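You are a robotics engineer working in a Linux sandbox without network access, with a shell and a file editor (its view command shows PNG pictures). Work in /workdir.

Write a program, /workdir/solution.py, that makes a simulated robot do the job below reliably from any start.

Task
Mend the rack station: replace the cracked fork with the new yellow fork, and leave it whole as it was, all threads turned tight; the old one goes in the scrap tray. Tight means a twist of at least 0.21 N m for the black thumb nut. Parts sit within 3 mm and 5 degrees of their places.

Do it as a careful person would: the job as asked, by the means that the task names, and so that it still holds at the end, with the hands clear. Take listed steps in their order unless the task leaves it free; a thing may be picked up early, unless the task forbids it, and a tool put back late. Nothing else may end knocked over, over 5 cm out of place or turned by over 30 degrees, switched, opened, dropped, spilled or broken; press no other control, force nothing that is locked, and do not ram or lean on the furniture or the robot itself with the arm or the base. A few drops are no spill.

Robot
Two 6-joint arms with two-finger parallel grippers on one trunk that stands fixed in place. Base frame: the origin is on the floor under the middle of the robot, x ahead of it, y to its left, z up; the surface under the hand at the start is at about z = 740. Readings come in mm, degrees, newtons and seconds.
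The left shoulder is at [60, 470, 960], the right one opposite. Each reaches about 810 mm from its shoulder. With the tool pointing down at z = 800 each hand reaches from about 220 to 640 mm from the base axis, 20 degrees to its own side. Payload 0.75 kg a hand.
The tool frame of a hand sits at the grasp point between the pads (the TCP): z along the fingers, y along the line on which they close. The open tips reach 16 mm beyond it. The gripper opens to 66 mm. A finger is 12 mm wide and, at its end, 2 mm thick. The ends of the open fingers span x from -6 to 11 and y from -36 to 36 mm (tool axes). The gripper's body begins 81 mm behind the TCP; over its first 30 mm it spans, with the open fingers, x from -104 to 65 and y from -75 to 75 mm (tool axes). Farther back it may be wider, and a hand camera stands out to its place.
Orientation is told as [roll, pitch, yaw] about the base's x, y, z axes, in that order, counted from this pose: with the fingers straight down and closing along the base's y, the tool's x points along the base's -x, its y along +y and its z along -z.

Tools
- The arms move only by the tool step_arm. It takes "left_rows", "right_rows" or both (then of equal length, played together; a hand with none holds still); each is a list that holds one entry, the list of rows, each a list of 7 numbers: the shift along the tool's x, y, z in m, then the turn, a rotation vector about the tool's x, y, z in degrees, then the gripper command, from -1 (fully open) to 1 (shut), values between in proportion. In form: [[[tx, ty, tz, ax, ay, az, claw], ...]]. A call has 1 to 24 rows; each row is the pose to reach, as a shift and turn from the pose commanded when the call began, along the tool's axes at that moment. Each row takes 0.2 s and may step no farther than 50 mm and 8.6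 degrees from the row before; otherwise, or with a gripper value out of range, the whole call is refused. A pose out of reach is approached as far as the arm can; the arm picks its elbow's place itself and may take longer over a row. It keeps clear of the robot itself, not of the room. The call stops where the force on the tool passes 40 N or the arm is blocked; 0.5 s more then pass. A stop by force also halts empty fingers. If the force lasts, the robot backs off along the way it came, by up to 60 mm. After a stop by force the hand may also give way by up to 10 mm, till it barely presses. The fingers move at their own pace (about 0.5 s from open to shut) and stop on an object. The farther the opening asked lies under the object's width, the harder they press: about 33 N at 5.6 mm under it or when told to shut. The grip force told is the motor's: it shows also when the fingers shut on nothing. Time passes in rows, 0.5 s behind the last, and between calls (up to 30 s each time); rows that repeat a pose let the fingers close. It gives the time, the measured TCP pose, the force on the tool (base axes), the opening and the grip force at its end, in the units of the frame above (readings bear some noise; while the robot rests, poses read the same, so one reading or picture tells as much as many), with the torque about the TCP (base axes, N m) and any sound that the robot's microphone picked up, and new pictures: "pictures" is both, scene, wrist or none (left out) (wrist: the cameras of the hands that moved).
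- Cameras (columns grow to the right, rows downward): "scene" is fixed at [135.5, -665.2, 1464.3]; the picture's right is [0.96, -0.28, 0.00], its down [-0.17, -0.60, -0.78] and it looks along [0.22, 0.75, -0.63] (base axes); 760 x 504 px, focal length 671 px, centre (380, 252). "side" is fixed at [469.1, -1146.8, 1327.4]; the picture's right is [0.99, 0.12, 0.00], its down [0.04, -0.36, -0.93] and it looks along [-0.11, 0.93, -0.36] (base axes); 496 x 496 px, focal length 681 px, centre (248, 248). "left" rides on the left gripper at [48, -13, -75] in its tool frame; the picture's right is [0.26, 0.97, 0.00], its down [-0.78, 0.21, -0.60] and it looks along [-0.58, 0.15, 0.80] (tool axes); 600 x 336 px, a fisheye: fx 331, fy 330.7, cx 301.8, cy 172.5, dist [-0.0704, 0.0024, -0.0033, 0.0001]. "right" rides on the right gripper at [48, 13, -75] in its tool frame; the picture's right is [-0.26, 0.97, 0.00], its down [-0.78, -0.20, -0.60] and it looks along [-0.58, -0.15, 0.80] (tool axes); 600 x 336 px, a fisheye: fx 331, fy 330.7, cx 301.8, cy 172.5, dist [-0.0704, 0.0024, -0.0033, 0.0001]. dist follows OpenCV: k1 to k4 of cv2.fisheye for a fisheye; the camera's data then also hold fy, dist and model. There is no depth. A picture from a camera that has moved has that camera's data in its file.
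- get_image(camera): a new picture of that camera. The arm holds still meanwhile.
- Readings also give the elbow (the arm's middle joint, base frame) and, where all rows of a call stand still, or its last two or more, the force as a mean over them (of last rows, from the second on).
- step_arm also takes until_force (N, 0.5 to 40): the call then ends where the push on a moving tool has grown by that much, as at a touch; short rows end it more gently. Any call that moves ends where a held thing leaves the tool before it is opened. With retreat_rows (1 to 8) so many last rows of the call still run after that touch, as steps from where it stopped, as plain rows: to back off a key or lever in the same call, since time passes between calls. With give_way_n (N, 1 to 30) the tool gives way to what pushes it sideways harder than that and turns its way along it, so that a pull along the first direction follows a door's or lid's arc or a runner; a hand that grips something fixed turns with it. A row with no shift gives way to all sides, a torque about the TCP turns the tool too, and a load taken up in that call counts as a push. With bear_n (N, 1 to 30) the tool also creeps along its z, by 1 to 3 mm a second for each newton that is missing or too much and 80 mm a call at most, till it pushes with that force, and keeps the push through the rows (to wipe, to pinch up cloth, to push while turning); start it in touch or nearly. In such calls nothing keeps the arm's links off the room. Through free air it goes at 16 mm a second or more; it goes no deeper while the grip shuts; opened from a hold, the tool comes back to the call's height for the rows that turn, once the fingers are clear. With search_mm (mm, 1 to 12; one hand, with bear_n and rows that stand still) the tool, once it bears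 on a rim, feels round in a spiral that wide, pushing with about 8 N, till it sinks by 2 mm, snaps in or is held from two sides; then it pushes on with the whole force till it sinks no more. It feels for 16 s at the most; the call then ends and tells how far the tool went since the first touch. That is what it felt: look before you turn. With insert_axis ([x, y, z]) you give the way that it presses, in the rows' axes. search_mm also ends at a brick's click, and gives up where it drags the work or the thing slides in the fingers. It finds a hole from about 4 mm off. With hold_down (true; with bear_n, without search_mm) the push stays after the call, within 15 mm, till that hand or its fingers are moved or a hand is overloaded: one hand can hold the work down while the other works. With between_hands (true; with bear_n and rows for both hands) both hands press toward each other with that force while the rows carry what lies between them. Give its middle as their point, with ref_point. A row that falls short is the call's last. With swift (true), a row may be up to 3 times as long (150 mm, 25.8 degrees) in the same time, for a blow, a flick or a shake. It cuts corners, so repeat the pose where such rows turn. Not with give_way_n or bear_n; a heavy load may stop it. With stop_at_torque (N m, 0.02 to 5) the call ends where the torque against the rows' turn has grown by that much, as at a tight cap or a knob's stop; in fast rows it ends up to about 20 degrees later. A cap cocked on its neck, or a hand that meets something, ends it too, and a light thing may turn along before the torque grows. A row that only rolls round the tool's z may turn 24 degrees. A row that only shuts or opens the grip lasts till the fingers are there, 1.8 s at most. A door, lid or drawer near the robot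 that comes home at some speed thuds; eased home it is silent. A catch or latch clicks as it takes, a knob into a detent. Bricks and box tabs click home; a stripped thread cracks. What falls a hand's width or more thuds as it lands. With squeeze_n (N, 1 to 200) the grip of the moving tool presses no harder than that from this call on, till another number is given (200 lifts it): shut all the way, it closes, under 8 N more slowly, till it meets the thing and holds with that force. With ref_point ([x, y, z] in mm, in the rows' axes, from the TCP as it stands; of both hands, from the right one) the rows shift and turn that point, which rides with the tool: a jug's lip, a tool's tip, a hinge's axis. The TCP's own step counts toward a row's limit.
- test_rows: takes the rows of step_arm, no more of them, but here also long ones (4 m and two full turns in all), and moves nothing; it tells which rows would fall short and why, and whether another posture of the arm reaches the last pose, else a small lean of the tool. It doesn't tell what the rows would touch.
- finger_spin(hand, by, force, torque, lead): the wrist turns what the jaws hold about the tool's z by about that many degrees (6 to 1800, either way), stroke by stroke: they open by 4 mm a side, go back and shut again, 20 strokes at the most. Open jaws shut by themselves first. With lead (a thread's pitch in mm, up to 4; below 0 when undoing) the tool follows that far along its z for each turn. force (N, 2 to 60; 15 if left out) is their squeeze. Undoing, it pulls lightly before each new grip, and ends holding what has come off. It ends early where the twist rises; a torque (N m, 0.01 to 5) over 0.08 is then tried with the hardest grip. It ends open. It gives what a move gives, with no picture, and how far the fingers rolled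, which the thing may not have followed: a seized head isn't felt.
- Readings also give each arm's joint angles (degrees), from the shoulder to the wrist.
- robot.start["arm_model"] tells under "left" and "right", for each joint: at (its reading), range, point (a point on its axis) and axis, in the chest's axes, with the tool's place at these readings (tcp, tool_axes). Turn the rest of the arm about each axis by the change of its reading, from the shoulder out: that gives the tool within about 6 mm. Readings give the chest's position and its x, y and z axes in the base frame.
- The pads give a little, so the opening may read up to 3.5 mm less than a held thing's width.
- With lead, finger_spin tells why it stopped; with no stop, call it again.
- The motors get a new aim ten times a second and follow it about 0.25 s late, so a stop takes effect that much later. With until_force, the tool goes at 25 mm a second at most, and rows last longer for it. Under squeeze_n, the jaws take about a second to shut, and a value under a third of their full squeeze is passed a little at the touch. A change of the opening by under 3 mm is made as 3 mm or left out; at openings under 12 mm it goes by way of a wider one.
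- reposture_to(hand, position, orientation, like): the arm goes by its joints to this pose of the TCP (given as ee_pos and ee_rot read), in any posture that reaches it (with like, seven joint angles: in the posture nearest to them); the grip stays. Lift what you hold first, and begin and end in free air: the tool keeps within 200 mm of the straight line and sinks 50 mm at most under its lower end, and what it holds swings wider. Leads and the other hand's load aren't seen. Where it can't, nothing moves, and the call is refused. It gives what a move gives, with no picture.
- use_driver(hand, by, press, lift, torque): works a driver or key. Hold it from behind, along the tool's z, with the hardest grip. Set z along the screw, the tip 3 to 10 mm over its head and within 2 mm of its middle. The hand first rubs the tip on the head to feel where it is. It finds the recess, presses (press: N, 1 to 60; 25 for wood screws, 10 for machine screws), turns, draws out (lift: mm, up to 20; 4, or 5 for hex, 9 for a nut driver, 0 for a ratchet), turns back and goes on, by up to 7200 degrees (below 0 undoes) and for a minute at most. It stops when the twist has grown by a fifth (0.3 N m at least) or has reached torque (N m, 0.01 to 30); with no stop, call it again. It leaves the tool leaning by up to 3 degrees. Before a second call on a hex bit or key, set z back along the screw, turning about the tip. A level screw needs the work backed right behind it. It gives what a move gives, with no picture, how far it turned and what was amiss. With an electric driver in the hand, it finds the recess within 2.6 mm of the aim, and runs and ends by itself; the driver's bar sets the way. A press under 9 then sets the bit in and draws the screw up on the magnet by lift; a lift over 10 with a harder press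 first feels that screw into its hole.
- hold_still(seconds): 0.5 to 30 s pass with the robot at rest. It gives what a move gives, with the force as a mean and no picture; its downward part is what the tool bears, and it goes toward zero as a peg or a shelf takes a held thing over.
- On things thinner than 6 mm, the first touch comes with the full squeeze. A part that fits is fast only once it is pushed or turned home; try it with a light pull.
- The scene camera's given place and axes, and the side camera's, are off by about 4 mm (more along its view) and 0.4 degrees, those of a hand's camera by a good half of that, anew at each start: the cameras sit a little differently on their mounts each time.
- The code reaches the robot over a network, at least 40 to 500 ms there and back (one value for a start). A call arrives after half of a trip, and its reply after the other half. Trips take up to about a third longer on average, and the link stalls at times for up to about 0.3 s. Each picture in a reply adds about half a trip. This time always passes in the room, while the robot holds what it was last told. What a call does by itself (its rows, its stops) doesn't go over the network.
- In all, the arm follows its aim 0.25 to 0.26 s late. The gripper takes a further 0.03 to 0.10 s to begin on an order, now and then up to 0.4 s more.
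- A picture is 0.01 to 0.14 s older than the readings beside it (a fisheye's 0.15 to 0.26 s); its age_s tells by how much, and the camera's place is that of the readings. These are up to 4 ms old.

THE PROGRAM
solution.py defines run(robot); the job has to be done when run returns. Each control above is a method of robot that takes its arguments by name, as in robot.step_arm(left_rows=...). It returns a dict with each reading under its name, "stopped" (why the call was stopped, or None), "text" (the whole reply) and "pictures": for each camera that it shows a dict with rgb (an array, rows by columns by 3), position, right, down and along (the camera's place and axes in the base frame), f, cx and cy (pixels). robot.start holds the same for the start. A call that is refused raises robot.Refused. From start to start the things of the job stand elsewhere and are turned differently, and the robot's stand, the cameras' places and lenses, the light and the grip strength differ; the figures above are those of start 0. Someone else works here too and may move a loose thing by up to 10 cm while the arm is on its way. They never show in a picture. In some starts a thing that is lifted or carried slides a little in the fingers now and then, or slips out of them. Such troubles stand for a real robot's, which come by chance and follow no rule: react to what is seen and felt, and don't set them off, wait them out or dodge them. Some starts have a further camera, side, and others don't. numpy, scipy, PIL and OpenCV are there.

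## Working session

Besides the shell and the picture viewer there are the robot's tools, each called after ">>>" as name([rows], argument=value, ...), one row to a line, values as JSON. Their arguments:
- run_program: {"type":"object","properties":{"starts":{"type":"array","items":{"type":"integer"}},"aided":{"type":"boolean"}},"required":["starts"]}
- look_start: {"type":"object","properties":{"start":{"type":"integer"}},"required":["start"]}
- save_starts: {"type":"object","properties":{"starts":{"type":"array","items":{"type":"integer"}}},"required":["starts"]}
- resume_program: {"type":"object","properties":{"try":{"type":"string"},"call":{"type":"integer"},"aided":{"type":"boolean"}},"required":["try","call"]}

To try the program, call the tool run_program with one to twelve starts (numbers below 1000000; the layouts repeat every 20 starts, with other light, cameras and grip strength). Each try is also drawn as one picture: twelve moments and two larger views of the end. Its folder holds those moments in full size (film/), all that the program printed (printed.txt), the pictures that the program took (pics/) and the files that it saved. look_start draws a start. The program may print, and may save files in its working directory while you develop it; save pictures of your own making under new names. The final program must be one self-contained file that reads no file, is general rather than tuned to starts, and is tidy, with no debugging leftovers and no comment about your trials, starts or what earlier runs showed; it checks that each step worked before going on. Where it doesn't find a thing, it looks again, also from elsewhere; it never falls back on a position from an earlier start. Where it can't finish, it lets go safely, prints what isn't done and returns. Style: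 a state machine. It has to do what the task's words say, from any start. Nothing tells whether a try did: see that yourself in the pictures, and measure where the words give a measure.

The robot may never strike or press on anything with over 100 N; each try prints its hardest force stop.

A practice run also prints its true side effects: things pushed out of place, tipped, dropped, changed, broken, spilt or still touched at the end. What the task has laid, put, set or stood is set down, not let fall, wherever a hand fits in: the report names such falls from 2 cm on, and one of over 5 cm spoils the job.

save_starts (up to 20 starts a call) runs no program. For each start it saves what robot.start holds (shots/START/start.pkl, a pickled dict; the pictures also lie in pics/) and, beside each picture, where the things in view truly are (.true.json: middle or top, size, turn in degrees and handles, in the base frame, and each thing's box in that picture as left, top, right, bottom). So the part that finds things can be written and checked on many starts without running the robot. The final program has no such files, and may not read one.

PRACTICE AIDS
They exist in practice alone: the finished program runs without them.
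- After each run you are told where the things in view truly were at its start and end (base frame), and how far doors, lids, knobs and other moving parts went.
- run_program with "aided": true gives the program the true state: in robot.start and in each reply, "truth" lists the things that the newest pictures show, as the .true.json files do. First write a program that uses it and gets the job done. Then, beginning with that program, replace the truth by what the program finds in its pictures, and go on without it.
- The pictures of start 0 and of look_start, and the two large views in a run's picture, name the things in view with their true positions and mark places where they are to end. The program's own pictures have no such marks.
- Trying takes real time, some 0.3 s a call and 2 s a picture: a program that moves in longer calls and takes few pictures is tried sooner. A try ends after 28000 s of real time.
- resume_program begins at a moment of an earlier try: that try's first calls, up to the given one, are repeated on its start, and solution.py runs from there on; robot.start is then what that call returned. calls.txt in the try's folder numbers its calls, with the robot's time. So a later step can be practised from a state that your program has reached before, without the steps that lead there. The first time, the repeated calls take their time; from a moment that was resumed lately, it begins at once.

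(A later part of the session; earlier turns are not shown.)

```bash
cd /workdir/dev; cat p5_arm.py p6_room.py
```

```text
# --------------------------------------------------------------------------
# The arms
# --------------------------------------------------------------------------

TOOL_LENGTH = 199.75
FULL_REACH = 604.5
WRIST_REACH = 601.0
FULL_GAP = 66.0
PLAY = np.array([0.32, 0.8, 0.42, 0.09, 0.17, 0.36])
SAG = np.array([0.0, -0.03, -0.8, -0.1, 0.35, 0.0])
STRETCH_SAG = np.array([0.0, -0.36, 0.58, 0.0, -0.3, 0.0])
JOINT_MARGIN = np.array([5.0, 5.0, 5.0, 5.0, 5.0, 9.0])
LEAST_WRIST_BEND = 11.0
SOFT_LANDING = (8, 15, 15, 12, 9, 6, 4, 3, 2, 1.5, 1, 0.5, 0.2, 0, 0)
TIPS = pose((0, 0, 13))
WANDER = np.array([1.0, 1.0, 1.0, 0.4, 0.4, 0.4])
MOUNT_DOUBT = spread(2, 2, 2.5, 0.25, 0.25, 0.25)


class Chain:
    """An arm's six joints."""

    def __init__(self, model, chest):
        used = [k for k, axis in enumerate(model["axis"]) if any(axis)]
        self.used = used
        self.rest = np.array(model["at"], float)[used]
        self.limits = np.array(model["range"], float)[used]
        self.limits[4, 0] = LEAST_WRIST_BEND
        self.axes = unit(np.array(model["axis"], float)[used] @ chest[:3, :3].T)
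        self.points = carry(chest, np.array(model["point"], float)[used])
        u, _, v = np.linalg.svd(np.array(model["tool_axes"], float).T)
        self.tool = chest @ pose(model["tcp"], u @ v)
        self.shoulder = self.points[1]
        self.clockwise = np.sign(self.axes[5] @ self.tool[:3, 2])

    def forward(self, joints):
        """The tool's pose, and how it is nudged by a degree of each joint."""
        link = np.eye(4)
        axes, points = [], []
        for axis, point, swing in zip(self.axes, self.points, turn(self.axes * (joints - self.rest)[:, None])):
            axes.append(link[:3, :3] @ axis)
            points.append(carry(link, point))
            link = link @ pose(point - swing @ point, swing)
        tool = link @ self.tool
        return tool, np.r_[np.radians(1) * np.cross(axes, tool[:3, 3] - points).T, np.array(axes).T]

    def seed(self, target):
        """Joint angles in the usual posture, with the shoulder and the wrist turned toward the target."""
        joints = self.rest.copy()
        before, after = self.tool[:2, 3] - self.shoulder[:2], target[:2, 3] - self.shoulder[:2]
        joints[0] += np.sign(self.axes[0][2]) * wrap(np.degrees(np.arctan2(*after[::-1]) - np.arctan2(*before[::-1])))
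        joints[5] += self.clockwise * yaw_of(inv(self.forward(joints)[0]) @ target)
        return joints

    def solve(self, target, joints):
        joints = np.array(joints, float)
        wrist = target[:3, 3] - TOOL_LENGTH * target[:3, 2] - self.shoulder
        target = pose(-unit(wrist) * max(np.linalg.norm(wrist) - FULL_REACH, 0)) @ target
        for _ in range(40):
            tool, jacobian = self.forward(joints)
            miss = between(tool, target)
            if np.abs(miss).max() < 0.003:
                break
            step = np.linalg.solve(jacobian.T @ jacobian + 1e-5 * np.eye(6), jacobian.T @ miss)
            joints += step * min(1, 15 / np.abs(step).max())
            joints[2] = max(joints[2], 14.0)
        return joints

    def stretch(self, tool):
        return np.linalg.norm(tool[:3, 3] - TOOL_LENGTH * tool[:3, 2] - self.shoulder)


class Arm:
    """One arm. Poses given to it are true ones; it allows for its own misreading and its joints' friction."""

    def __init__(self, robot, side):
        self.robot, self.side = robot, side
        start = robot.start
        u, _, v = np.linalg.svd(np.array(start["chest axes"], float).T)
        self.chain = Chain(start["arm_model"][side], pose(start["chest position"], u @ v))
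        self.absorb(start)
        self.aim = self.read.copy()
        self.claw = -1.0
        self.sag = SAG.copy()
        self.lead = np.zeros(6)
        self.bias = np.zeros(18)
        self.bias_doubt = spread(1.5, 1, 1, 2.5, 2.5, 2, 10, 10, 3, 1, 1, 1.5, *WANDER)
        self.last_seen = self.read.copy()
        view = View(start["pictures"][side])
        self.mount = inv(locate(view, fingers(self.gap), inv(view.told) @ self.read, MOUNT_DOUBT).at)

    def absorb(self, reply):
        def value(name):
            return reply[f"{self.side}_{name}"]

        self.read = pose(value("ee_pos"), Rotation.from_euler("xyz", value("ee_rot"), degrees=True).as_matrix() @ DOWN)
        self.joints = self.chain.solve(self.read, np.array(value("joint angles"), float)[self.chain.used])
        self.gap, self.torque = value("finger_gap"), np.array(value("torque"), float)

    # What the arm reads against where it is.

    def bias_map(self, joints):
        return np.c_[self.chain.forward(joints)[1], np.eye(6), np.eye(6)]

    @property
    def tool(self):
        return nudge(self.read, self.bias_map(self.joints) @ self.bias)

    @property
    def camera(self):
        return self.tool @ self.mount

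    def as_read(self, target):
        read, joints = target, self.chain.seed(target)
        for _ in range(3):
            joints = self.chain.solve(read, joints)
            read = nudge(target, -self.bias_map(joints) @ self.bias)
        return read

    def wander(self):
        """Lets the local part of the misreading fade with the way travelled."""
        step = between(self.last_seen, self.read)
        kept = np.exp(-(1.0 + np.linalg.norm(step[:3]) + np.linalg.norm(step[3:])) / 150)
        fade = np.r_[np.ones(12), np.full(6, kept)]
        self.bias *= fade
        self.bias_doubt *= np.outer(fade, fade)
        self.bias_doubt[12:, 12:] += (1 - kept ** 2) * spread(*WANDER)
        self.last_seen = self.read.copy()

    def tool_doubt(self):
        mapping = self.bias_map(self.joints)
        return mapping @ self.bias_doubt @ mapping.T

    def learn(self, tool, doubt):
        """Takes in that the tool is at this pose, which leaves this doubt."""
        mapping = self.bias_map(self.joints)
        before = self.tool_doubt()
        gain = self.bias_doubt @ mapping.T @ np.linalg.inv(before)
        self.bias = self.bias + gain @ (between(self.read, tool) - mapping @ self.bias)
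        self.bias_doubt = self.bias_doubt - gain @ (before - doubt) @ gain.T

    # Seeing.

    def look(self):
        view = View(self.robot.get_image(camera=self.side)["pictures"][self.side])
        view.blockers = seen_from(self.mount, fingers(self.gap))
        self.wander()
        return view

    def sight(self, view, group, at, doubt=np.zeros((6, 6)), others=(), least=0.5):
        """Finds a group near the pose at, and learns from that where the tool is. Gives its pose and the fit."""
        tool, own = self.tool, self.tool_doubt()
        back = inv(self.camera)
        turned = np.kron(np.eye(2), back[:3, :3])
        lever = np.eye(6)
        lever[:3, 3:] = np.radians(1) * np.cross(np.eye(3), at[:3, 3] - tool[:3, 3]).T
        moved = -turned @ lever
        prior = moved @ own @ moved.T + turned @ doubt @ turned.T
        fit = locate(view, group, back @ at, prior, seen_from(self.camera, others))
        if fit.score < least:
            return None, fit
        known = np.linalg.inv(prior)
        at = nudge(at, doubt @ turned.T @ known @ between(back @ at, fit.at))
        gain = own @ moved.T @ known
        self.learn(at @ inv(self.mount @ fit.at), own - gain @ (prior - fit.doubt) @ gain.T)
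        return at, fit

    # Moving.

    def within_reach(self, target, lift=0.0):
        """The target, leant about the fingertips as little as lets the arm reach it and a lift above it."""
        high = raised(target, lift)
        spare = WRIST_REACH + self.chain.stretch(high) - self.chain.stretch(self.as_read(high))
        axis = unit(np.cross(target[:3, 3] - self.chain.shoulder, UP))
        for lean in np.arange(0, 45, 0.5):
            leant = nudge(target @ TIPS, np.r_[0, 0, 0, lean * axis]) @ inv(TIPS)
            if self.chain.stretch(raised(leant, lift)) <= spare:
                break
        return leant

    def joints_at(self, read):
        joints = self.chain.solve(read, self.chain.seed(read))
        joints[5] = wrap(joints[5])
        return joints

    def reaches(self, target, lift):
        """Whether the target and a lift above it lie within the arm's length and its joints' ranges."""
        if self.chain.stretch(raised(target, lift)) > WRIST_REACH + 25:
            return False
        read = self.as_read(raised(target, lift))
        joints = self.joints_at(read)
        low, high = self.chain.limits.T + JOINT_MARGIN * np.array([[1], [-1]])
        return self.chain.stretch(read) <= WRIST_REACH + 1 and bool(np.all((joints > low) & (joints < high)))

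    def send(self, aims, **options):
        """Plays commanded poses as rows."""
        rows = []
        for aim in aims:
            step = inv(self.aim) @ aim
            rows.append([*map(float, step[:3, 3] / 1000), *map(float, turn_of(step)), float(self.claw)])
        reply = self.robot.step_arm(**{f"{self.side}_rows": [rows]}, **options)
        self.absorb(reply)
        self.aim = self.read if reply["stopped"] or "out of reach" in reply["text"] else aims[-1]
        return reply

    def play_joints(self, path):
        """Plays commanded joint angles, in as many rows and calls as they need."""
        aims, last = [], self.aim
        for joints in path:
            step = between(last, self.chain.forward(joints)[0])
            count = int(max(np.linalg.norm(step[:3]) / 48, np.linalg.norm(step[3:]) / 8.2)) + 1
            aims += [nudge(last, step * (k + 1) / count) for k in range(count)]
            last = aims[-1]
        for k in range(0, len(aims), 24):
            reply = self.send(aims[k:k + 24])
            if self.aim is self.read:
                break
        return reply

    def follow(self, way, free=True, fade=1.0):
        """Goes through these joint angles, each joint led by its friction's play; free moves teach the sag."""
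        begin, path = self.joints, []
        for before, joints in zip([begin, *way], way):
            self.lead = np.clip(fade * self.lead + (joints - before) / 0.1, -1, 1)
            path.append(joints + self.sag + STRETCH_SAG / np.sin(np.radians(joints[2] / 2)) + self.lead * PLAY)
        reply = self.play_joints(path)
        if free and not reply["stopped"]:
            short = way[-1] - self.joints
            self.sag += 0.5 * short / max(1.0, np.abs(short).max() / 1.5)
        return reply

    def course(self, begin, end, pace):
        """Read poses on the straight way, with the wrist turning the way that its range allows, and staying bent."""
        first, last = self.joints_at(begin), self.joints_at(end)
        twist = self.chain.clockwise * (last[5] - first[5])
        step = between(begin, end @ rolled(-twist))
        count = int(max(np.linalg.norm(step[:3]) / pace, np.linalg.norm(step[3:] + twist * end[:3, 2]) / 7)) + 1
        shares = [*np.arange(1, count) / count, 1 - 0.4 / count, 1 - 0.1 / count, 1, 1]
        if abs(last[3] - first[3]) > 45:
            return [pose(begin[:3, 3] + share * step[:3], self.chain.forward(first + share * (last - first))[0][:3, :3])
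                    for share in shares]
        return [nudge(begin, step * share) @ rolled(twist * share) for share in shares]

    def way_through(self, reads):
        way = [self.joints]
        for read in reads:
            way.append(self.chain.solve(read, way[-1]))
        return way[1:]

    def go(self, target, pace=30.0, free=True, wiggle=0.0):
        """Goes straight to the target by pace a row, the wrist circling by wiggle degrees on the way."""
        way = self.way_through(self.course(self.read, self.as_read(self.within_reach(target)), pace))
        for k in range(len(way) - 3):
            way[k] = way[k] + wiggle * np.array([0, 0, 0, np.cos(1.1 * k), np.sin(1.1 * k), 2 * np.sin(0.7 * k)])
        return self.follow(way, free)

    def settle(self, target, flat, height):
        """Lands on the target anew until it is met within flat and height, which widen try by try. Tells if it is."""
        goal = self.as_read(target)
        for slack in (1, 1, 1.2, 1.4, 1.7, 2.0, 2.3, 2.6):
            miss = between(self.read, goal) / slack
            if np.linalg.norm(miss[:2]) <= flat and abs(miss[2]) <= height and np.abs(miss[3:]).max() <= flat:
                return True
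            if self.follow(self.way_through(raised(goal, rise) for rise in SOFT_LANDING), fade=0.8)["stopped"]:
                break
        return False

    @property
    def twist(self):
        """Where the wrist stands in its range, clockwise from above."""
        return self.chain.clockwise * self.joints[5]

    def roll(self, angle, pace=23.0, rest=0, **options):
        """Turns the wrist alone, clockwise from above for angles above zero, and rests for so many rows."""
        count = int(abs(angle) / pace) + 1
        aims = [self.aim @ rolled(angle * (k + 1) / count) for k in range(count)]
        reply = self.send(aims + aims[-1:] * rest, **options)
        if reply["stopped"]:
            self.follow([self.joints], free=False)
        return reply

    @property
    def resistance(self):
        """The torque against a clockwise turn of the wrist."""
        return -self.torque @ self.read[:3, 2]

    def fingers_to(self, gap, **options):
        self.claw = 1 - 2 * gap / FULL_GAP
        return self.send([self.aim] * 2, **options)


def hand_at(x, y, z, yaw, lean=0.0):
    """The tool pointing down, its fingers swung by lean away from its camera's side."""
    return upright(x, y, z, yaw) @ tipped(-lean) @ pose(matrix=DOWN)


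def pinch_at(x, y, z, yaw, lean=0.0):
    """The same, with the middle of the fingertips at that place."""
    return hand_at(x, y, z, yaw, lean) @ pose((-3.5, 0, -14))


def drawn_up(tool, height):
    """The tool moved upward along the faces of its fingers."""
    return pose(height * unit(UP - tool[2, 1] * tool[:3, 1])) @ tool


# --------------------------------------------------------------------------
# The room that is left on the table
# --------------------------------------------------------------------------

CELL = 2.0
CELLS = grid(0, 900, -700, 700, CELL).reshape(450, 700, 3)
STAND_FRONT, STAND_TOP, STAND_BERTH = 180.0, 837.0, 66.0
CLUTTER_HEIGHT, CLUTTER_SLOPE = 45.0, 1.4
UNSEEN_GROUND = np.full(CELLS.shape[:2], TABLE_Z + 200, np.float32)


def cells(points):
    index = np.round((points[..., :2] - CELLS[0, 0, :2]) / CELL).astype(int)
    return np.clip(index, 0, np.array(CELLS.shape[:2]) - 1)


def widened(image, margin):
    size = 2 * int(round(margin / CELL)) + 1
    return cv2.dilate(image, cv2.getStructuringElement(cv2.MORPH_ELLIPSE, (size, size)))


def depth_in(region):
    """How far each cell lies inside the region."""
    return CELL * cv2.distanceTransform(region.astype(np.uint8), cv2.DIST_L2, 5)


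def tops(things):
    """The height of the things over each cell, zero where there are none."""
    heights = np.zeros(CELLS.shape[:2], np.float32)
    hulls = [carry(at, hull) for shape, at in things for hull in shape.hulls]
    for hull in sorted(hulls, key=lambda hull: hull[:, 2].max()):
        cv2.fillConvexPoly(heights, cv2.convexHull(cells(hull)[:, ::-1].astype(np.int32)), float(hull[:, 2].max()))
    return heights


def bare_vote(view, camera, things):
    """For each cell: 1 where it shows as the plain top that the things stand on, -1 where not, 0 where it is hidden."""
    local = carry(inv(camera), CELLS)
    pixels = view.project(local)
    shown = view.inside(pixels) & (local[..., 2] > 0)
    shown[shown] = np.isinf(trace(seen_from(camera, things) + view.blockers, unit(local[shown]))[0])
    plain = shown & (sample(np.linalg.norm(np.dstack(view.gradients(1.5)), axis=2) / (view.light + 30), pixels) < 1.2)
    taken = tops(things)
    seeds = plain & (widened(taken, 45) > 0) & (widened(taken, 15) == 0)
    if seeds.sum() < 200:
        return np.zeros(shown.shape)
    colours = sample(cv2.GaussianBlur(view.planes, (0, 0), 1.5), pixels)
    usual = np.median(colours[seeds], axis=0)
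    plain &= np.all(np.abs(colours - usual) < usual[0] * np.array([0.35, 0.09, 0.07]), axis=2)
    return shown * (2.0 * joined(plain, seeds) - 1)


def joined(region, seeds):
    """The pieces of the region that hold a fair share of the seeds."""
    labels = cv2.connectedComponents(cv2.erode(region.astype(np.uint8), np.ones((3, 3))), connectivity=4)[1]
    votes = np.bincount(labels[seeds], minlength=labels.max() + 1)
    votes[0] = 0
    return widened((votes[labels] > 0.04 * seeds.sum()).astype(np.uint8), 4) > 0


def ground_heights(sights, things, station, leaflet):
    """Heights to keep above: the table where it is bare, the leaflet behind the station, clutter elsewhere."""
    votes = np.array([bare_vote(view, camera, things) for view, camera in sights])
    under = widened(tops(things), 24) > 0
    bare = joined(under | (votes.max(0) > 0) & (votes.sum(0) >= 0), under)
    pieces, sizes = cv2.connectedComponentsWithStats((~bare).astype(np.uint8))[1:3]
    bare |= sizes[pieces, cv2.CC_STAT_AREA] < 150
    tallest = np.where(carry(inv(station), CELLS)[..., 0] > 40, LEAFLET_HEIGHT, CLUTTER_HEIGHT)
    heights = TABLE_Z + ~bare * np.minimum(6 + CLUTTER_SLOPE * depth_in(~bare), tallest)
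    if leaflet is not None:
        depth, side, _ = np.moveaxis(carry(inv(leaflet), CELLS), 2, 0)
        face = np.clip((depth + 4) * LEAFLET_HEIGHT / LEAFLET_RIDGE, 0, LEAFLET_HEIGHT)
        heights = np.maximum(heights, TABLE_Z + face * (np.abs(side) < LEAFLET_SIDE + 14))
    heights[CELLS[..., 0] < STAND_FRONT] = STAND_TOP
    return heights.astype(np.float32)


def sheet(x0, x1, y0, y1, z, step):
    x, y = np.meshgrid(*(np.linspace(a, b, int((b - a) / step) + 2) for a, b in ((x0, x1), (y0, y1))))
    return np.c_[x.ravel(), y.ravel(), np.full(x.size, z)]


HAND_BODY = np.r_[sheet(-33, 33, -78, 78, -78, 14), sheet(40, 68, -28, 28, -72, 14), sheet(-126, -45, -28, 28, -83, 14)]
FINGER = np.concatenate([sheet(np.interp(-z, (-16, 16, 67), (-3, -12, -31)), np.interp(-z, (-16, 16, 67), (10, 15, 26)),
                               0, np.interp(-z, (-16, 16, 67), (2, 15, 33)), z, 7)
                         for z in (16, 8, 0, -8, -16, -26, -36, -50, -67)])


def finger_points(gap):
    points = FINGER + (0, gap / 2, 0)
    return np.r_[points, points * (1, -1, 1)]


class Relief:
    """The heights of everything on the table, to test hands and their loads against."""

    def __init__(self, ground, things):
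        self.heights = {0: np.maximum(ground, tops(things))}

    def under(self, points, margin):
        """The height of the tallest thing within the margin around each point."""
        if margin not in self.heights:
            self.heights[margin] = widened(self.heights[0], margin)
        index = cells(points)
        return self.heights[margin][index[..., 0], index[..., 1]]

    def room(self, points, margin):
        """How far the points stay above everything within the margin around them."""
        return float(np.min(points[:, 2] - self.under(points, margin)))

    def admits(self, tool, gap, extra=0):
        """Whether a hand fits in at this pose, with some extra margin for its body."""
        return ((extra < 0 or tool[0, 3] > STAND_FRONT + STAND_BERTH)
                and self.room(carry(tool, HAND_BODY), 8 + extra) > 6 + extra / 2
                and self.room(carry(tool, finger_points(gap)), 4 if extra >= 0 else 2) > min(extra, 0))
```

```bash
cd /workdir/dev; cat p65_kit.py p7_plan.py
```

```text
# --------------------------------------------------------------------------
# The loose parts
# --------------------------------------------------------------------------

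Place = Enum("Place", "SEAT TABLE TRAY HAND ASTRAY LOST")


class Setback(Exception):
    """A step has not worked out."""


class DeadEnd(Setback):
    """A step has failed in a way that another try will hardly mend."""


@dataclass(eq=False)
class Part:
    """A loose thing: what is known of its kind, and where it is believed to be."""
    name: str
    shape: Shape
    period: int = 360           # the turn after which it looks the same; zero if it is round
    tint: tuple = None
    seat: np.ndarray = None     # its pose in the station's frame
    lead: float = 0.0           # the height over its seat at which it meets its pins or studs
    rest: float = 0.0           # the height over its seat at which it lies until it is screwed down
    width: float = 0.0
    opening: float = FULL_GAP
    grips: list = ()            # poses of the tool in its frame, the better ones first
    pinches: list = ()          # more of them, for when it has gone astray
    lies: tuple = (0,)          # the tips at which it may come to lie after a fall, the likelier ones first
    lays: tuple = (0,)          # the tips at which it may be laid down, each a step farther from upright
    sames: list = ()            # its own turns that cannot be told apart
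    twins: list = ()            # its own turns that only a close look tells apart
    place: Place = Place.LOST
    at: np.ndarray = None
    tight: bool = True
    run_down: bool = True
    bears: bool = True
    failures: int = 0

    @property
    def cloud(self):
        return self.shape.points[::3]

    @property
    def group(self):
        return [(self.shape, pose())]

    @property
    def top(self):
        return self.shape.points[:, 2].max()

    @property
    def lift(self):
        """How far it must rise from its seat to come free."""
        return self.lead + 8

    def middle(self, at=None):
        return carry(self.at if at is None else at, self.shape.middle)

    def width_in(self, grip):
        if self.shape is HOLDER and (grip @ TIPS)[2, 3] < FLANGE_TOP:
            return FLANGE_WIDTH
        return self.top if abs(grip[2, 1]) > 0.7 else self.width

    def alike(self, at):
        """Of the poses that look the same as this one: the one most like its last, if possible top side up."""
        last = pose() if self.at is None else self.at
        poses = [at] + [at @ same for same in self.sames]
        return max(poses, key=lambda at: 3 * at[2, 2] + np.sum(at[:3, :3] * last[:3, :3]))


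def flipped(height):
    """Upside down in the room between zero and this height."""
    return raised(tipped(180), height)


def fork_part(name, shape, tint):
    grips = [hand_at(-18, 0, 20, 0, 20), hand_at(-22, 0, 18.5, 180, -18), hand_at(-28, 0, 19, 0),
             hand_at(-30, 0, 19, 180), hand_at(-16, 0, 20, 0, 32), hand_at(-20, 0, 20, 180, 20),
             hand_at(-20, 0, 18.5, 0, -18)]
    grips += [pinch_at(x, 0, 5.3, yaw, lean) for x, lean, yaw in product((-24, -42), (10, -8), (0, 180))]
    pinches = [pinch_at(x, 0, 6.5, yaw, lean) for x, yaw, lean in product((-20, -45, 10), (0, 180), range(0, 360, 10))]
    return Part(name, shape, tint=tint, seat=pose((0, 0, BLOCK_TOP)), lead=PIN_TOP - BLOCK_TOP, width=55.0,
                grips=grips, pinches=pinches, lies=(0, 90, 180, 35, -35, 140, -140), lays=(0, 90, 180),
                twins=[flipped(12) @ rolled(180)])


def bar_part():
    grips = [pinch_at(0, 5 * side, 6.3, -90 * side, lean) for lean, side in product((0, 14, 28, -12), (1, -1))]
    pinches = [inv(BAR.lying(tip)) @ pinch_at(0, y, 13 if tip else 6.3, yaw, lean)
               for tip, y, yaw, lean in product((0, 90, -90), (0, 20, -20, 38, -38), (90, -90), (0, 20, -20, 40))]
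    return Part("the clamp bar", BAR, 180, seat=pose((0, 0, BAR_SEAT)), lead=STUD_TOP - BAR_SEAT, width=23.6,
                opening=40.0, grips=grips, pinches=pinches, lies=(0, 90), lays=(0, 50, -50),
                sames=[rolled(180), flipped(12), flipped(12) @ rolled(180)])


def nut_part(name, side):
    grips = [pinch_at(0, 0, 12, way * yaw, lean) for yaw, lean, way in product((50, 20, 80), (0, 24), (1, -1))]
    pinches = [pinch_at(0, 0, z, yaw, lean) for z, yaw, lean in product((12, 10), (0, 180), range(0, 360, 6))]
    return Part(name, NUT, 0, seat=pose((0, side * STUD_Y, NUT_SEAT)), lead=STUD_TOP - NUT_SEAT, rest=8.0, width=28.6,
                opening=44.0, grips=grips, pinches=pinches, lies=(0, 90, 180, 42), lays=(0, 15, 95, 180),
                twins=[flipped(26.1)])


def holder_part():
    grips = [pinch_at(0, 0, 62.5, way * yaw, lean)
             for yaw, lean, way in product((60, 30, 90, 0, 135), (0, 20), (1, -1))]
    pinches = [pinch_at(0, 0, 52, yaw, way * lean) @ pose((0, 0, 7))
               for yaw, lean, way in product(range(0, 360, 15), range(30, 119, 8), (1, -1))]
    return Part("the tool holder", HOLDER, 180, seat=pose((SLOT_X, 0, HOLDER_SEAT)), width=29.5, grips=grips,
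                pinches=pinches, lies=(0, 90, 105), sames=[rolled(180)],
                twins=[rolled(angle) for angle in range(15, 180, 15)])


class Kit:
    """All loose things of the job."""

    def __init__(self):
        self.tray = Part("the scrap tray", TRAY, 180, RED, sames=[rolled(180)])
        self.old_fork = fork_part("the cracked fork", OLD_FORK, OCHRE)
        self.new_fork = fork_part("the yellow fork", NEW_FORK, YELLOW)
        self.bar = bar_part()
        self.nuts = [nut_part("the right nut", -1), nut_part("the left nut", 1)]
        self.holder = holder_part()
        self.all = [self.old_fork, self.new_fork, self.bar, *self.nuts, self.holder, self.tray]

    def those(self, *places):
        return [part for part in self.all if part.place in places]

    def things(self, *but):
        return [(part.shape, part.at) for part in self.those(Place.SEAT, Place.TABLE, Place.TRAY, Place.ASTRAY)
                if part not in but]

    def is_clamped(self, part):
        """Whether the part lies on its seat under a nut that is run down."""
        return (part.place is Place.SEAT and part.shape not in (NUT, HOLDER)
                and any(nut.place is Place.SEAT and nut.run_down for nut in self.nuts))

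    def undone(self):
        """The parts that are not where they belong, each with its goal, in the order of the work."""
        goals = [(part, Place.SEAT) for part in (self.new_fork, self.bar, *self.nuts[::-1], self.holder)]
        return [(part, goal) for part, goal in [(self.old_fork, Place.TRAY), *goals] if part.place is not goal]

    def nut_to_turn(self):
        """Over the new fork and the bar: a nut that only lies on its stud, else the higher loose one if both are on."""
        if not self.new_fork.place is self.bar.place is Place.SEAT:
            return None
        loose = [nut for nut in self.nuts if nut.place is Place.SEAT and not nut.tight]
        if not all(nut.place is Place.SEAT for nut in self.nuts):
            loose = [nut for nut in loose if not nut.run_down]
        return max(loose, key=lambda nut: nut.at[2, 3], default=None)

    def need(self):
        """The part that has to move next and its goal, or None. What covers an empty seat has to come off first."""
        covers = []
        if self.new_fork.place is not Place.SEAT:
            covers = [self.holder, *self.nuts, self.bar]
        elif self.bar.place is not Place.SEAT:
            covers = self.nuts
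        needs = [(part, Place.TABLE) for part in covers if part.place is Place.SEAT] + self.undone()
        return needs[0] if needs else None


# --------------------------------------------------------------------------
# The choice of arm, grip and place for each move
# --------------------------------------------------------------------------

BETWEEN_ARMS = pose((320, 0, TABLE_Z))
EASY_REACH = 550.0
SPINNING_GRIP = hand_at(0, 0, 25, 0)
ALL_TURNS = sorted(range(-165, 181, 15), key=abs)
RIGHTS_ITSELF = np.cos(np.radians(55))


@dataclass
class Move:
    """One part's way from its start to a target; grip is the tool's pose in the part's frame."""
    part: Part
    arm: Arm
    grip: np.ndarray
    opening: float
    start: np.ndarray
    goal: Place
    target: np.ndarray
    lie: np.ndarray = None      # for a part that has gone astray, the way it is to lie

    @property
    def width(self):
        return self.part.width_in(self.grip)


def headroom(tool, gap):
    """How well a hand stays off the table; a millimetre at its fingers counts as ten at its body."""
    body, tips = (np.min(points @ tool[2, :3]) + tool[2, 3] - TABLE_Z for points in (HAND_BODY, finger_points(gap)))
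    return min(body, 10 * tips)


class Planner:
    """Finds a way for one part among all the others. Variants and repeated failures shuffle the choices."""

    def __init__(self, part, kit, arms, station, ground, variant=0):
        self.part, self.kit, self.arms, self.station, self.variant = part, kit, arms, station, variant
        self.ground, self.relief = ground, Relief(ground, [(BASE, station)] + kit.things(part))
        self.seat = station @ part.seat
        self.unease = min(max(part.failures - 1, 0), 3)
        self.extra = 0

    def dice(self, count):
        seed = self.variant, self.kit.all.index(self.part), self.part.failures
        return np.random.default_rng(seed).normal(size=count)

    def ranked(self, choices, costs, shuffle):
        """The choices by rising cost, each cost off by chance by about shuffle."""
        return [choices[k] for k in np.argsort(costs + shuffle * self.dice(len(choices)), kind="stable")]

    def opening(self, grip):
        """How wide the fingers go around the part: barely so where there is little room."""
        part = self.part
        play = part.opening - part.width if self.extra >= 0 or part.place is Place.SEAT else 8
        return min(part.width_in(grip) + play, FULL_GAP)

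    def can(self, arm, at, grip, lift=12.0):
        """Whether the arm can hold the part so at this pose, and lift it."""
        tool = at @ grip
        return (arm.chain.stretch(tool) < WRIST_REACH + 25 and self.relief.admits(tool, self.opening(grip), self.extra)
                and arm.reaches(tool, lift))

    def holds(self):
        """Each arm with each grip, the better ones first: an arm near its full stretch is unsteady."""
        def stretch(arm, grip):
            return arm.chain.stretch(self.seat @ grip)

        if self.part.shape is NUT and self.part.place is Place.SEAT:
            arm = min(self.arms, key=lambda arm: stretch(arm, SPINNING_GRIP))
            facing = np.sign(self.seat[1, 3] - arm.chain.shoulder[1])
            tools = [self.seat @ rolled(facing * yaw) @ SPINNING_GRIP for yaw in (50, 20, 80)]
            return [(arm, inv(self.seat) @ arm.within_reach(tool, self.part.lift)) for tool in tools]
        holds = [(arm, grip) for grip in self.part.grips for arm in self.arms]
        stretches = np.array([stretch(*hold) for hold in holds])
        costs = np.arange(len(holds)) // 2 / 4 + np.maximum(stretches - EASY_REACH, 0) / 15 + stretches / 1000
        return self.ranked(holds, costs, self.unease)

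    def starts(self, at, holds, seated=False):
        """The holds that can take the part at this pose, each with that pose as a round part is turned for it."""
        poses = [at] if self.part.period or seated else [at @ rolled(angle) for angle in ALL_TURNS]
        poses.sort(key=lambda at: round(abs(at[2, 1]), 1))
        for arm, grip in holds:
            for at in poses:
                if self.can(arm, at, grip, self.part.lift if seated else 12.0):
                    yield arm, grip, at
                    break

    def targets(self, goal, lie):
        """The poses that the part may be put in, upright or else lying so, the better ones first."""
        part = self.part
        if goal is Place.SEAT:
            return [self.seat]
        if goal is Place.TRAY:
            spots, margin = carry(self.kit.tray.at, sheet(-36, 36, -16, 16, TRAY_FLOOR, 9)), 8
            spots = self.ranked(spots, np.linalg.norm(spots - self.kit.tray.at[:3, 3], axis=1), 10 * self.unease)
        else:
            spots, margin = self.free_spots(), 16 + self.extra
        lie = part.shape.lying(0) if lie is None else lie
        turns = ALL_TURNS[:1 if part.shape is HOLDER and part.place is Place.SEAT else None]
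        turned = [rolled(heading_of(part.at) + angle) @ lie for angle in turns]
        clouds = [carry(at, part.cloud) for at in turned]
        return (pose(spot) @ at for spot in spots for at, cloud in zip(turned, clouds)
                if self.relief.room(cloud + spot, margin) > -0.5)

    def free_spots(self):
        """Bare spots: near the station for low parts; for the holder, off all work and edges and with a level way."""
        x, y = self.station[:2, 3]
        spots = grid(x - 210, x + 31, y - 285, y + 271, 15)

        def away(at):
            return np.linalg.norm(spots - at[:3, 3], axis=1)

        if self.part.shape is HOLDER:
            work = [self.station, self.kit.tray.at, pose(self.kit.new_fork.middle())]
            costs = -np.min([away(at) for at in work], axis=0) - 0.5 * away(BETWEEN_ARMS)
            inland = depth_in(self.ground <= TABLE_Z)[tuple(cells(spots).T)]
            costs -= 2 * np.minimum(inland, 95) + 3 * np.minimum(away(self.station), 220)
            costs += self.relief.under(np.linspace(carry(self.seat, (-70, 0, 0)), spots, 14), 38).max(0)
        elif self.part.shape in (OLD_FORK, NEW_FORK):
            costs = away(BETWEEN_ARMS)
        else:
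            costs = away(self.seat) + 2 * np.maximum(170 - away(BETWEEN_ARMS), 0)
        if self.part.place is Place.ASTRAY:
            costs += away(pose(self.part.middle()))
        needed = (self.kit.need() or [self.part])[0]
        if needed is not self.part and needed.place is not Place.SEAT:
            costs += 4 * np.maximum(170 - away(pose(needed.middle())), 0)
        return [spot for spot in self.ranked(spots, costs, 25 * (self.variant + self.unease))
                if self.relief.room(spot[None], 44 if self.part.shape is HOLDER else 30) > -0.5]

    def ends(self, goal, holds, lie=None):
        """Each target with each of the holds that can bring the part there."""
        for target in self.targets(goal, lie) if holds else ():
            for hold in holds:
                if self.can(hold[0], target, hold[1], self.part.lift if goal is Place.SEAT else 12.0):
                    yield hold, target

    def fetch(self, goal):
        """The move that brings the part to the goal, or to a spot on the table from where another hold can."""
        part, holds, seated = self.part, self.holds(), self.part.place is Place.SEAT
        for relay, self.extra in ((False, 10), (False, 0), (True, 10), (True, 0), (False, -4), (True, -4)):
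            starts = list(self.starts(self.seat if seated else part.at, holds, seated))
            later = [hold for hold in holds if relay and any(self.ends(goal, [hold]))]
            if relay and not later:
                continue
            for (arm, grip, at), target in self.ends(Place.TABLE if relay else goal, starts):
                if not relay or any(self.starts(target, later)):
                    return Move(part, arm, grip, self.opening(grip), at, Place.TABLE if relay else goal, target)
        return None

    def tipping_holds(self, at, lie):
        """The holds that keep the hand off the table at this pose and lying so, the roomier ones first."""
        part = self.part
        lie, grips = raised(lie, TABLE_Z), part.grips + part.pinches
        poses = [at] if part.period else [at @ rolled(angle) for angle in ALL_TURNS]
        rooms = np.array([min(headroom(lie @ grip, gap), max(headroom(at @ grip, gap) for at in poses))
                          for grip, gap in ((grip, part.width_in(grip) + 10) for grip in grips)])
        choices = self.ranked(list(zip(grips, rooms)), -rooms, 5 * self.unease)
        return [(arm, grip) for grip, room in choices if room > 4 for arm in self.arms]

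    def righting(self):
        """The move that lays a stray part where the next can take it: upright, a step nearer to that, or as it lies."""
        part = self.part
        lies = [part.shape.lying(tip) for tip in part.lays]
        if part.shape is HOLDER:
            lies.append(HOLDER.resting(rolled(-heading_of(part.at)) @ part.at))
        aims = [(Place.TRAY, part.shape.lying(tip), lies[0]) for tip in (0, 180) if part.shape is OLD_FORK]
        aims += [(Place.TABLE, lie, nearer) for lie, nearer in zip(lies, [lies[0], *lies])]
        for goal, lie, nearer in aims:
            holds = self.tipping_holds(part.at, lie)
            if lie[2, 2] > RIGHTS_ITSELF:
                settling, later = inv(lie) @ lies[0], self.holds()
            else:
                settling, later = pose(), self.tipping_holds(raised(lie, TABLE_Z), nearer)[:12]
            for self.extra in (10, 0, -4):
                starts = list(islice(self.starts(part.at, holds), 12))
                for (arm, grip, at), target in islice(self.ends(goal, starts, lie), 0, 2500, 5):
                    if goal is Place.TRAY or any(self.starts(target @ settling, later)):
                        return Move(part, arm, grip, self.opening(grip), at, goal, target, lie)
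        return None

    def put_away(self, move, grip):
        """The target for the part as it is held: the move's own, if that will do."""
        wished, self.extra = move.target, -4
        grip = inv(wished) @ raised(wished @ grip, 4)
        if self.relief.room(carry(wished, self.part.cloud), 6) > -0.5:
            for _, _, target in self.starts(wished, [(move.arm, grip)]):
                return target
        for self.extra in (10, 0, -4):
            for _, target in self.ends(move.goal, [(move.arm, grip)], move.lie):
                return target
        raise Setback(f"there is no room for {self.part.name}")


def rehearse(kit, arms, station, ground, variant, first=None):
    """Plays the rest of the job through in thought, after a first need if given: the moves, and whether they end it."""
    states = [(part.place, part.at) for part in kit.all]
    moves, need = [], first or kit.need()
    while need and len(moves) < 16:
        part, goal = need
        planner = Planner(part, kit, arms, station, ground, variant)
        move = None if part.place is Place.ASTRAY else planner.fetch(goal)
        if move is None and part.place is not Place.SEAT and part.at is states[kit.all.index(part)][1]:
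            move = planner.righting()
        if move is None:
            break
        moves.append(move)
        part.place = move.goal
        part.at = move.target if move.lie is None else upright(*move.target[:2, 3], TABLE_Z, yaw_of(move.target))
        need = kit.need()
    for part, (place, at) in zip(kit.all, states):
        part.place, part.at = place, at
    return moves, need is None


def next_move(kit, arms, station, ground):
    """The move that rights the topmost stray part; else the first of a way that ends the job, or gets farthest."""
    for part in sorted(kit.those(Place.ASTRAY), key=lambda part: -part.middle()[2]):
        move = Planner(part, kit, arms, station, ground).righting()
        if move:
            return move
    nut = kit.nut_to_turn()
    first = (nut, Place.SEAT) if nut else None
    parked = [part for part in kit.those(Place.TABLE)[::-1] if part is not kit.tray]
    ways = [(variant, first) for variant in range(6)]
    ways += [(variant, (part, Place.TABLE)) for variant in (0, 1, 3) for part in parked]
    best = []
    for variant, opening in ways:
        moves, whole = rehearse(kit, arms, station, ground, variant, opening)
        if whole:
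            return moves[0]
        if opening == first and len(moves) > len(best):
            best = moves
    if not best:
        raise DeadEnd(f"no hand can move {(first or kit.need())[0].name}")
    return best[0]
```

```bash
cd /workdir/dev; sed -n 1,360p p8_job.py
```

```text
# --------------------------------------------------------------------------
# The job
# --------------------------------------------------------------------------

State = Enum("State", "SURVEY CHOOSE SEARCH APPROACH UNSCREW GRASP SET_DOWN LOWER_ON RUN_DOWN TIGHTEN SLIDE_IN INSPECT "
                      "RECOVER RETIRE DONE")

PITCH = 1.25
STROKE_END = 160.0
GROOVE_PLAY = 2.0
GROOVE_FEELS = np.array([(0, 0), (-2, 0), (2, 0), (0, 1.5), (0, -1.5), (-3.5, 0), (3.5, 0)], float)
FIRST_GAP = 1.2
TOUCH_TWIST = 0.14
WRIST_FRICTION = 0.07
TIGHT_TWISTS = (0.35, 0.35, 0.35, 0.35, 0.32, 0.29, 0.26)
LAST_TIGHTENINGS = 3
MAX_SETBACKS = 25
DEAD_END_SETBACKS = 9
HELD_FAST = spread(0.3, 0.3, 0.3, 0.3, 0.5, 0.3)
HELD_LOOSELY = spread(3.5, 0.6, 3.5, 1, 6, 1)
WIDE_LOOK = dict(distance=260, lean=0)
NEAR_LOOK = dict(distance=180, lean=28)


def flat_doubt(shift, yaw):
    return spread(shift, shift, 0.05, 0.05, 0.05, yaw)


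class Job:
    """The state machine. Each state's method does its step, checks it, and names the next state."""

    def __init__(self, robot):
        self.robot = robot
        self.arms = [Arm(robot, "left"), Arm(robot, "right")]
        self.kit = Kit()
        self.station = None
        self.ground = UNSEEN_GROUND
        self.move = None
        self.held = None
        self.setbacks = 0
        self.tightenings_due = 0

    def run(self, state=State.SURVEY):
        while state is not State.DONE:
            try:
                state = getattr(self, state.name.lower())()
            except (Setback, self.robot.Refused, ValueError) as trouble:
                print(f"{state.name.lower()}: {trouble}")
                self.setbacks += DEAD_END_SETBACKS if isinstance(trouble, DeadEnd) else 1
                state = State.DONE if state is State.RETIRE else State.RECOVER

    # Seeing.

    def things(self, *but):
        return [] if self.station is None else [(BASE, self.station)] + self.kit.things(*but)

    def relief(self):
        """The heights to keep above. A lost part may stand anywhere on the table, or where it last was."""
        lost = [part for part in self.kit.those(Place.LOST) if part.at is not None]
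        floor = TABLE_Z + max((part.top + 8 for part in lost), default=0)
        things = self.things() + [(part.shape, part.at) for part in lost]
        return Relief(np.maximum(self.ground, np.float32(floor)), things)

    def load_of(self, arm):
        """The part in this hand, if any."""
        if self.move and self.move.arm is arm and self.move.part.place is Place.HAND:
            return self.move.part
        return None

    def look(self, arm):
        """Takes a hand's picture, checks how its load sits, and takes its bearings on the station."""
        view = arm.look()
        load = self.load_of(arm)
        if load:
            self.watch_load(arm, view, load)
            view.blockers.append((load.shape, inv(arm.mount) @ self.held))
        if self.station is not None:
            firm = [part for part in self.kit.those(Place.SEAT) if part.tight]
            group = [(BASE, pose())] + [(part.shape, inv(self.station) @ part.at) for part in firm]
            arm.sight(view, group, self.station, others=self.kit.things(*firm), least=0.4)
        return view

    def watch_load(self, arm, view, load):
        """Follows a part that slides in the fingers. The holder may also roll between them, and a stray part swing."""
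        pivot = inv(self.held) @ TIPS
        group, guess = [(load.shape, inv(pivot))], inv(arm.mount) @ TIPS
        roll = np.r_[0, 0, 0, pivot[2, :3]] * (2.0 if load.shape is HOLDER else 0.0)
        others = seen_from(arm.camera, self.things())

        def fit_near(at, doubt):
            return locate(view, group, at, turned_doubt(doubt + np.outer(roll, roll), at), others)

        fit = fit_near(guess, HELD_FAST)
        for swing in (0,) if self.move.lie is None else (0, -18, 18):
            other = fit_near(guess @ tipped(swing), HELD_LOOSELY)
            if other.score > fit.score + (0.12 if swing else 0.06):
                fit = other
        if fit.score > 0.42:
            self.held = arm.mount @ fit.at @ inv(pivot)

    def confirm(self, arm, view, part, shift=6.0, least=0.5):
        """Measures anew where a part is that no hand holds. Tells whether it is there, as far as the view shows."""
        doubt = flat_doubt(shift, 0.05 if not part.period else 3.0 if part.shape is HOLDER else shift)
        if part.place is Place.ASTRAY:
            doubt = spread(*[shift / 2] * 6)
        centring = pose(part.shape.middle)
        at, fit = arm.sight(view, [(part.shape, inv(centring))], part.at @ centring, doubt, self.things(part), least)
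        if at is not None:
            part.at = at @ inv(centring)
        return at is not None or fit.count < 12

    def is_missing(self, part, sights, least=0.5):
        """Whether a part ought to show well in one of the sights, and shows in none."""
        fits = [locate(view, part.group, inv(camera) @ part.at, turned_doubt(PLACE_DOUBT, inv(camera)),
                       seen_from(camera, self.things(part))) for view, camera in sights]
        return max((fit.score for fit in fits if fit.count >= 25), default=1) < least

    def review(self, sights):
        """Gives up for lost the parts that are missing in these sights, and in close ones of their own."""
        for part in self.kit.those(Place.SEAT, Place.TABLE, Place.TRAY, Place.ASTRAY):
            if not self.kit.is_clamped(part) and self.is_missing(part, sights):
                if self.is_missing(part, chain(sights, self.close_sights(part.middle(), 3, **NEAR_LOOK))):
                    part.place = Place.LOST

    @staticmethod
    def lose(part, what):
        part.place = Place.LOST
        raise Setback(f"{part.name} {what}")

    def far_sights(self):
        """Pictures of the whole table from ever more places, each with its camera's pose."""
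        view = View(self.robot.get_image(camera="scene")["pictures"]["scene"])
        yield view, view.told
        for shift in ((0, 0, 0), (70, -110, -30), (40, 60, -50)):
            for arm in self.arms:
                self.park(arm, shift)
                yield self.look(arm), arm.camera
                self.park(arm)

    def close_sights(self, spot, count, distance, lean):
        """Pictures of a spot from the sides that show most of it, as near to that distance and lean as may be."""
        relief, around = self.relief(), spot + np.r_[ring(18, 0, count=8), ring(9, 6, count=4)]
        arms = sorted(self.arms, key=lambda arm: abs(arm.chain.shoulder[1] - spot[1]))
        stands = []
        for yaw in (45, -45, 100, -100, 0, 145, -145):
            for less, away, arm in product((0, lean), distance + np.arange(0, 121, 20), arms):
                tool = hand_at(*spot, yaw, lean - less) @ pose(-carry(arm.mount, (0, -0.15 * away, away)))
                if relief.admits(raised(tool, -15), FULL_GAP, 10) and arm.reaches(tool, 0):
                    camera = tool @ arm.mount
                    shown = unhidden(carry(inv(camera), around), seen_from(camera, self.things())).mean()
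                    stands.append((away / 400 + less / 100 - shown, arm, tool))
                    break
        for _, arm, tool in sorted(stands, key=lambda stand: stand[0])[:count]:
            self.park(self.other(arm))
            self.travel(arm, tool)
            yield self.look(arm), arm.camera

    def sweep(self, spot):
        """Sights of the table: around this spot, then of all of it from afar, then piece by piece."""
        spot = np.r_[spot[:2], TABLE_Z + 20]
        yield from self.close_sights(spot, 2, **WIDE_LOOK)
        for arm in self.arms:
            self.park(arm)
        yield from islice(self.far_sights(), 3)
        pieces = carry(self.station, sheet(-160, 50, -260, 220, 20, 170))
        for piece in sorted(pieces, key=lambda piece: np.linalg.norm(piece - spot)):
            yield from self.close_sights(piece, 1, **WIDE_LOOK)

    def pick_out(self, view, camera, group, spots, yaws, others=(), tint=None):
        """The best fit of the group, upright anywhere on the spots: its pose and its score."""
        back = inv(camera)
        doubt = turned_doubt(spread(5, 5, 1.5, 0.7, 0.7, 5), back)
        fits = [locate(view, group, back @ at, doubt, seen_from(camera, others), tries=1)
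                for at in scan(view, camera, group, spots, yaws, others, tint)]
        best = max((fit for fit in fits if fit.count > 20), key=lambda fit: fit.score, default=None)
        if best is None:
            return None, 0.0
        at = camera @ best.at
        return upright(*at[:2, 3], TABLE_Z, yaw_of(at)), best.score

    def find(self, part, sights):
        """Looks for a part that stands on the table until a picture shows it well."""
        x, y = self.station[:2, 3]
        spots = grid(max(x - 280, STAND_FRONT), x + 80, y - 360, y + 340, 4)
        yaws = np.arange(0, part.period, 6 if part.shape is TRAY else 10)
        best, best_score = None, 0.52
        for view, camera in sights:
            at, score = self.pick_out(view, camera, part.group, spots, yaws, self.things(part), part.tint)
            if score > best_score:
                best, best_score = at, score
            if best_score > 0.68:
                break
        if best is None:
            raise DeadEnd(f"{part.name} is nowhere to be seen")
        part.place, part.at = Place.TABLE, part.alike(best)

    def find_leaflet(self, sights):
        """The leaflet behind the station, if it shows: its foot as the best sight has it, its ends as they all do."""
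        x, y = self.station[:2, 3]
        group, spots = [(LEAFLET, pose())], grid(x + 110, x + 260, y - 120, y + 121, 6)

        def support(at):
            fits = [refine(view, group, inv(camera) @ at, inv(camera) @ at, turned_doubt(ROUGH, inv(camera)),
                           seen_from(camera, self.things())) for view, camera in sights]
            return sum(fit.count * (fit.score - 0.4) for fit in fits)

        finds = [self.pick_out(view, camera, group, spots, range(-9, 10, 3), self.things()) for view, camera in sights]
        foot, score = max(finds, key=lambda find: find[1])
        return max((foot @ pose((0, side, 0)) for side in range(-160, 161, 8)), key=support) if score > 0.52 else None

    # Moving.

    def other(self, arm):
        return self.arms[arm is self.arms[0]]

    def go(self, arm, target, **options):
        reply = arm.go(target, **options)
        load = self.load_of(arm)
        if load and abs(arm.gap - self.move.width) > 3.5:
            load.at = arm.tool @ self.held
            self.lose(load, "has left the hand")
        if reply["stopped"]:
            raise Setback(f"the {arm.side} arm was stopped")

    def travel(self, arm, target):
        """Goes to the target over everything in the way.

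        A load is carried slowly and low. The tall holder goes step by step, for it would topple if it slid down in the
        fingers and were dragged on.
        """
        load, target = self.load_of(arm), arm.within_reach(target)
        line = [arm.tool, *arm.course(arm.tool, target, 12.0)[:-4], target]
        heights = np.array([tool[2, 3] for tool in line])
        levels = np.full(len(line), heights.min()) if load else heights
        relief = self.relief()
        points = np.r_[HAND_BODY, finger_points(arm.gap), carry(self.held, load.cloud) if load else np.zeros((0, 3))]
        for _ in range(2):
            tools = [arm.within_reach(raised(tool, rise)) for tool, rise in zip(line, levels - heights)]
            needed = [tool[2, 3] + 14 - relief.room(carry(tool, points), 16) for tool in tools]
            levels = np.maximum(levels, 4 * np.ceil(maximum_filter1d(needed, 3) / 4))
        levels = np.minimum(np.maximum.accumulate(levels), np.maximum.accumulate(levels[::-1])[::-1])
        bends = np.flatnonzero(np.r_[True, np.abs(np.diff(levels, 2)) > 0.5, True])
        if load is self.kit.holder:
            bends = range(len(line))
        for stop in [raised(line[k], levels[k] - heights[k]) for k in bends] + [target]:
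            if np.abs(between(arm.tool, arm.within_reach(stop))).max() > 4:
                self.go(arm, stop, pace=12.0 if load else 30.0)

    def park(self, arm, shift=(0, 0, 0)):
        """Takes a hand up and out to its own side, from where its camera overlooks the table."""
        side = 1 if arm.side == "left" else -1
        x, y, z = np.array([230, 330, 1030]) + shift
        middle = (450, 0) if self.station is None else self.station[:2, 3] - (60, 0)
        self.travel(arm, hand_at(x, side * y, z, np.degrees(np.arctan2(middle[1] - side * y, middle[0] - x))))

    def draw(self, shift, steps=1):
        """Draws the held part straight out by this shift, and on while the soft arm lags far behind."""
        part, arm = self.move.part, self.move.arm
        begin, length = arm.tool, np.linalg.norm(shift)
        for share in chain(np.arange(1, steps + 1) / steps, 1 + np.array([4, 8, 12]) / length):
            self.go(arm, pose(share * shift) @ begin, pace=4.0, free=False)
            if between(begin, arm.tool)[:3] @ unit(shift) > length - 7:
                return
        self.go(arm, begin, pace=4.0, free=False)
        self.lose(part, "does not come free")

    def way_out_of_fork(self):
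        """If the hand holds the holder between a fork's prongs: the shift that takes it out."""
        part = self.move.part
        x, y, z = (inv(self.station @ part.seat) @ self.move.arm.tool @ self.held)[:3, 3]
        if part.shape is HOLDER and -50 < x < 10 and abs(y) < 12 and abs(z) < 10:
            return self.station[:3, :3] @ (-70 - x, 0, 1.5)
        return None

    def holding(self, height):
        """The tool's pose that has the held part this far above its target."""
        return raised(self.move.target, height) @ inv(self.held)

    def off_target(self):
        """The step from its target to where the held part is."""
        return between(self.move.target, self.move.arm.tool @ self.held)

    def press_down(self, rest=0.0, wiggle=0.0):
        """Lowers the held part until the hand lags behind because it stands. Gives its height there."""
        for height in rest - np.array([2.5, 5, 7.5, 10, 13]):
            self.go(self.move.arm, self.holding(height), pace=1.2, free=False, wiggle=wiggle)
            stands = self.off_target()[2]
            if stands - height > 3 and (stands < rest + 2.5 or stands - height > 10):
                break
        return stands

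    def let_go(self, place):
        """Opens the hand and draws it up clear of the part. Gives a picture from there."""
        move, part = self.move, self.move.part
        at = move.arm.tool @ self.held
        floor = move.target[2, 3] + (part.rest if place is Place.SEAT else 0)
        part.at = at if place is Place.LOST else upright(*at[:2, 3], floor, yaw_of(at))
        part.place = place
        self.withdraw()
        return self.look(move.arm)

    def withdraw(self):
        arm = self.move.arm
        arm.fingers_to(self.move.opening)
        self.go(arm, drawn_up(arm.tool, self.clear_height() + 10), pace=15.0, free=False)

    def clear_height(self):
        """How far over its grip the fingertips are clear of the part's top."""
        part = self.move.part
        return carry(part.at, part.cloud)[:, 2].max() + 26 - (part.at @ self.move.grip)[2, 3]

    # States.

    def survey(self):
        kit = self.kit
        for arm in self.arms:
            self.park(arm)
        seated = [kit.old_fork, kit.bar, *kit.nuts, kit.holder]
        group = [(BASE, pose())] + [(part.shape, part.seat) for part in seated]
        opening = View(self.robot.start["pictures"]["scene"])
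        for view, camera in chain([(opening, opening.told)], self.far_sights()):
            at, score = self.pick_out(view, camera, group, grid(280, 640, -300, 300, 5), range(-30, 31, 10))
            if score > 0.52:
                self.station = at
                break
        else:
            raise DeadEnd("the station is nowhere to be seen")
        for part in seated:
            part.place, part.at = Place.SEAT, self.station @ part.seat
        sights = self.far_sights()
        first = list(islice(sights, 3))
        for part in (kit.tray, kit.new_fork):
            self.find(part, chain(first, sights))
        leaflet = self.find_leaflet([(opening, opening.told), *first])
        self.ground = ground_heights(first, self.things(), self.station, leaflet)
        return State.CHOOSE

    def choose(self):
        kit, self.move = self.kit, None
        if self.setbacks > MAX_SETBACKS:
            return State.RETIRE
        if self.ground is UNSEEN_GROUND:
            return State.SURVEY
        if kit.those(Place.LOST):
            return State.SEARCH
        if not kit.nut_to_turn() and not kit.need():
            return State.INSPECT
        self.move = next_move(kit, self.arms, self.station, self.ground)
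        if self.move.part.place is not Place.SEAT:
            self.move.part.at = self.move.start
        return State.APPROACH

    def search(self):
        """Finds a lost part again, wherever and however it lies, unless the first looks show that more is amiss."""
        lost = self.kit.those(Place.LOST)
        for arm in self.arms:
            self.park(arm)
        if self.kit.tray in lost:
            self.find(self.kit.tray, self.far_sights())
            return State.CHOOSE
```

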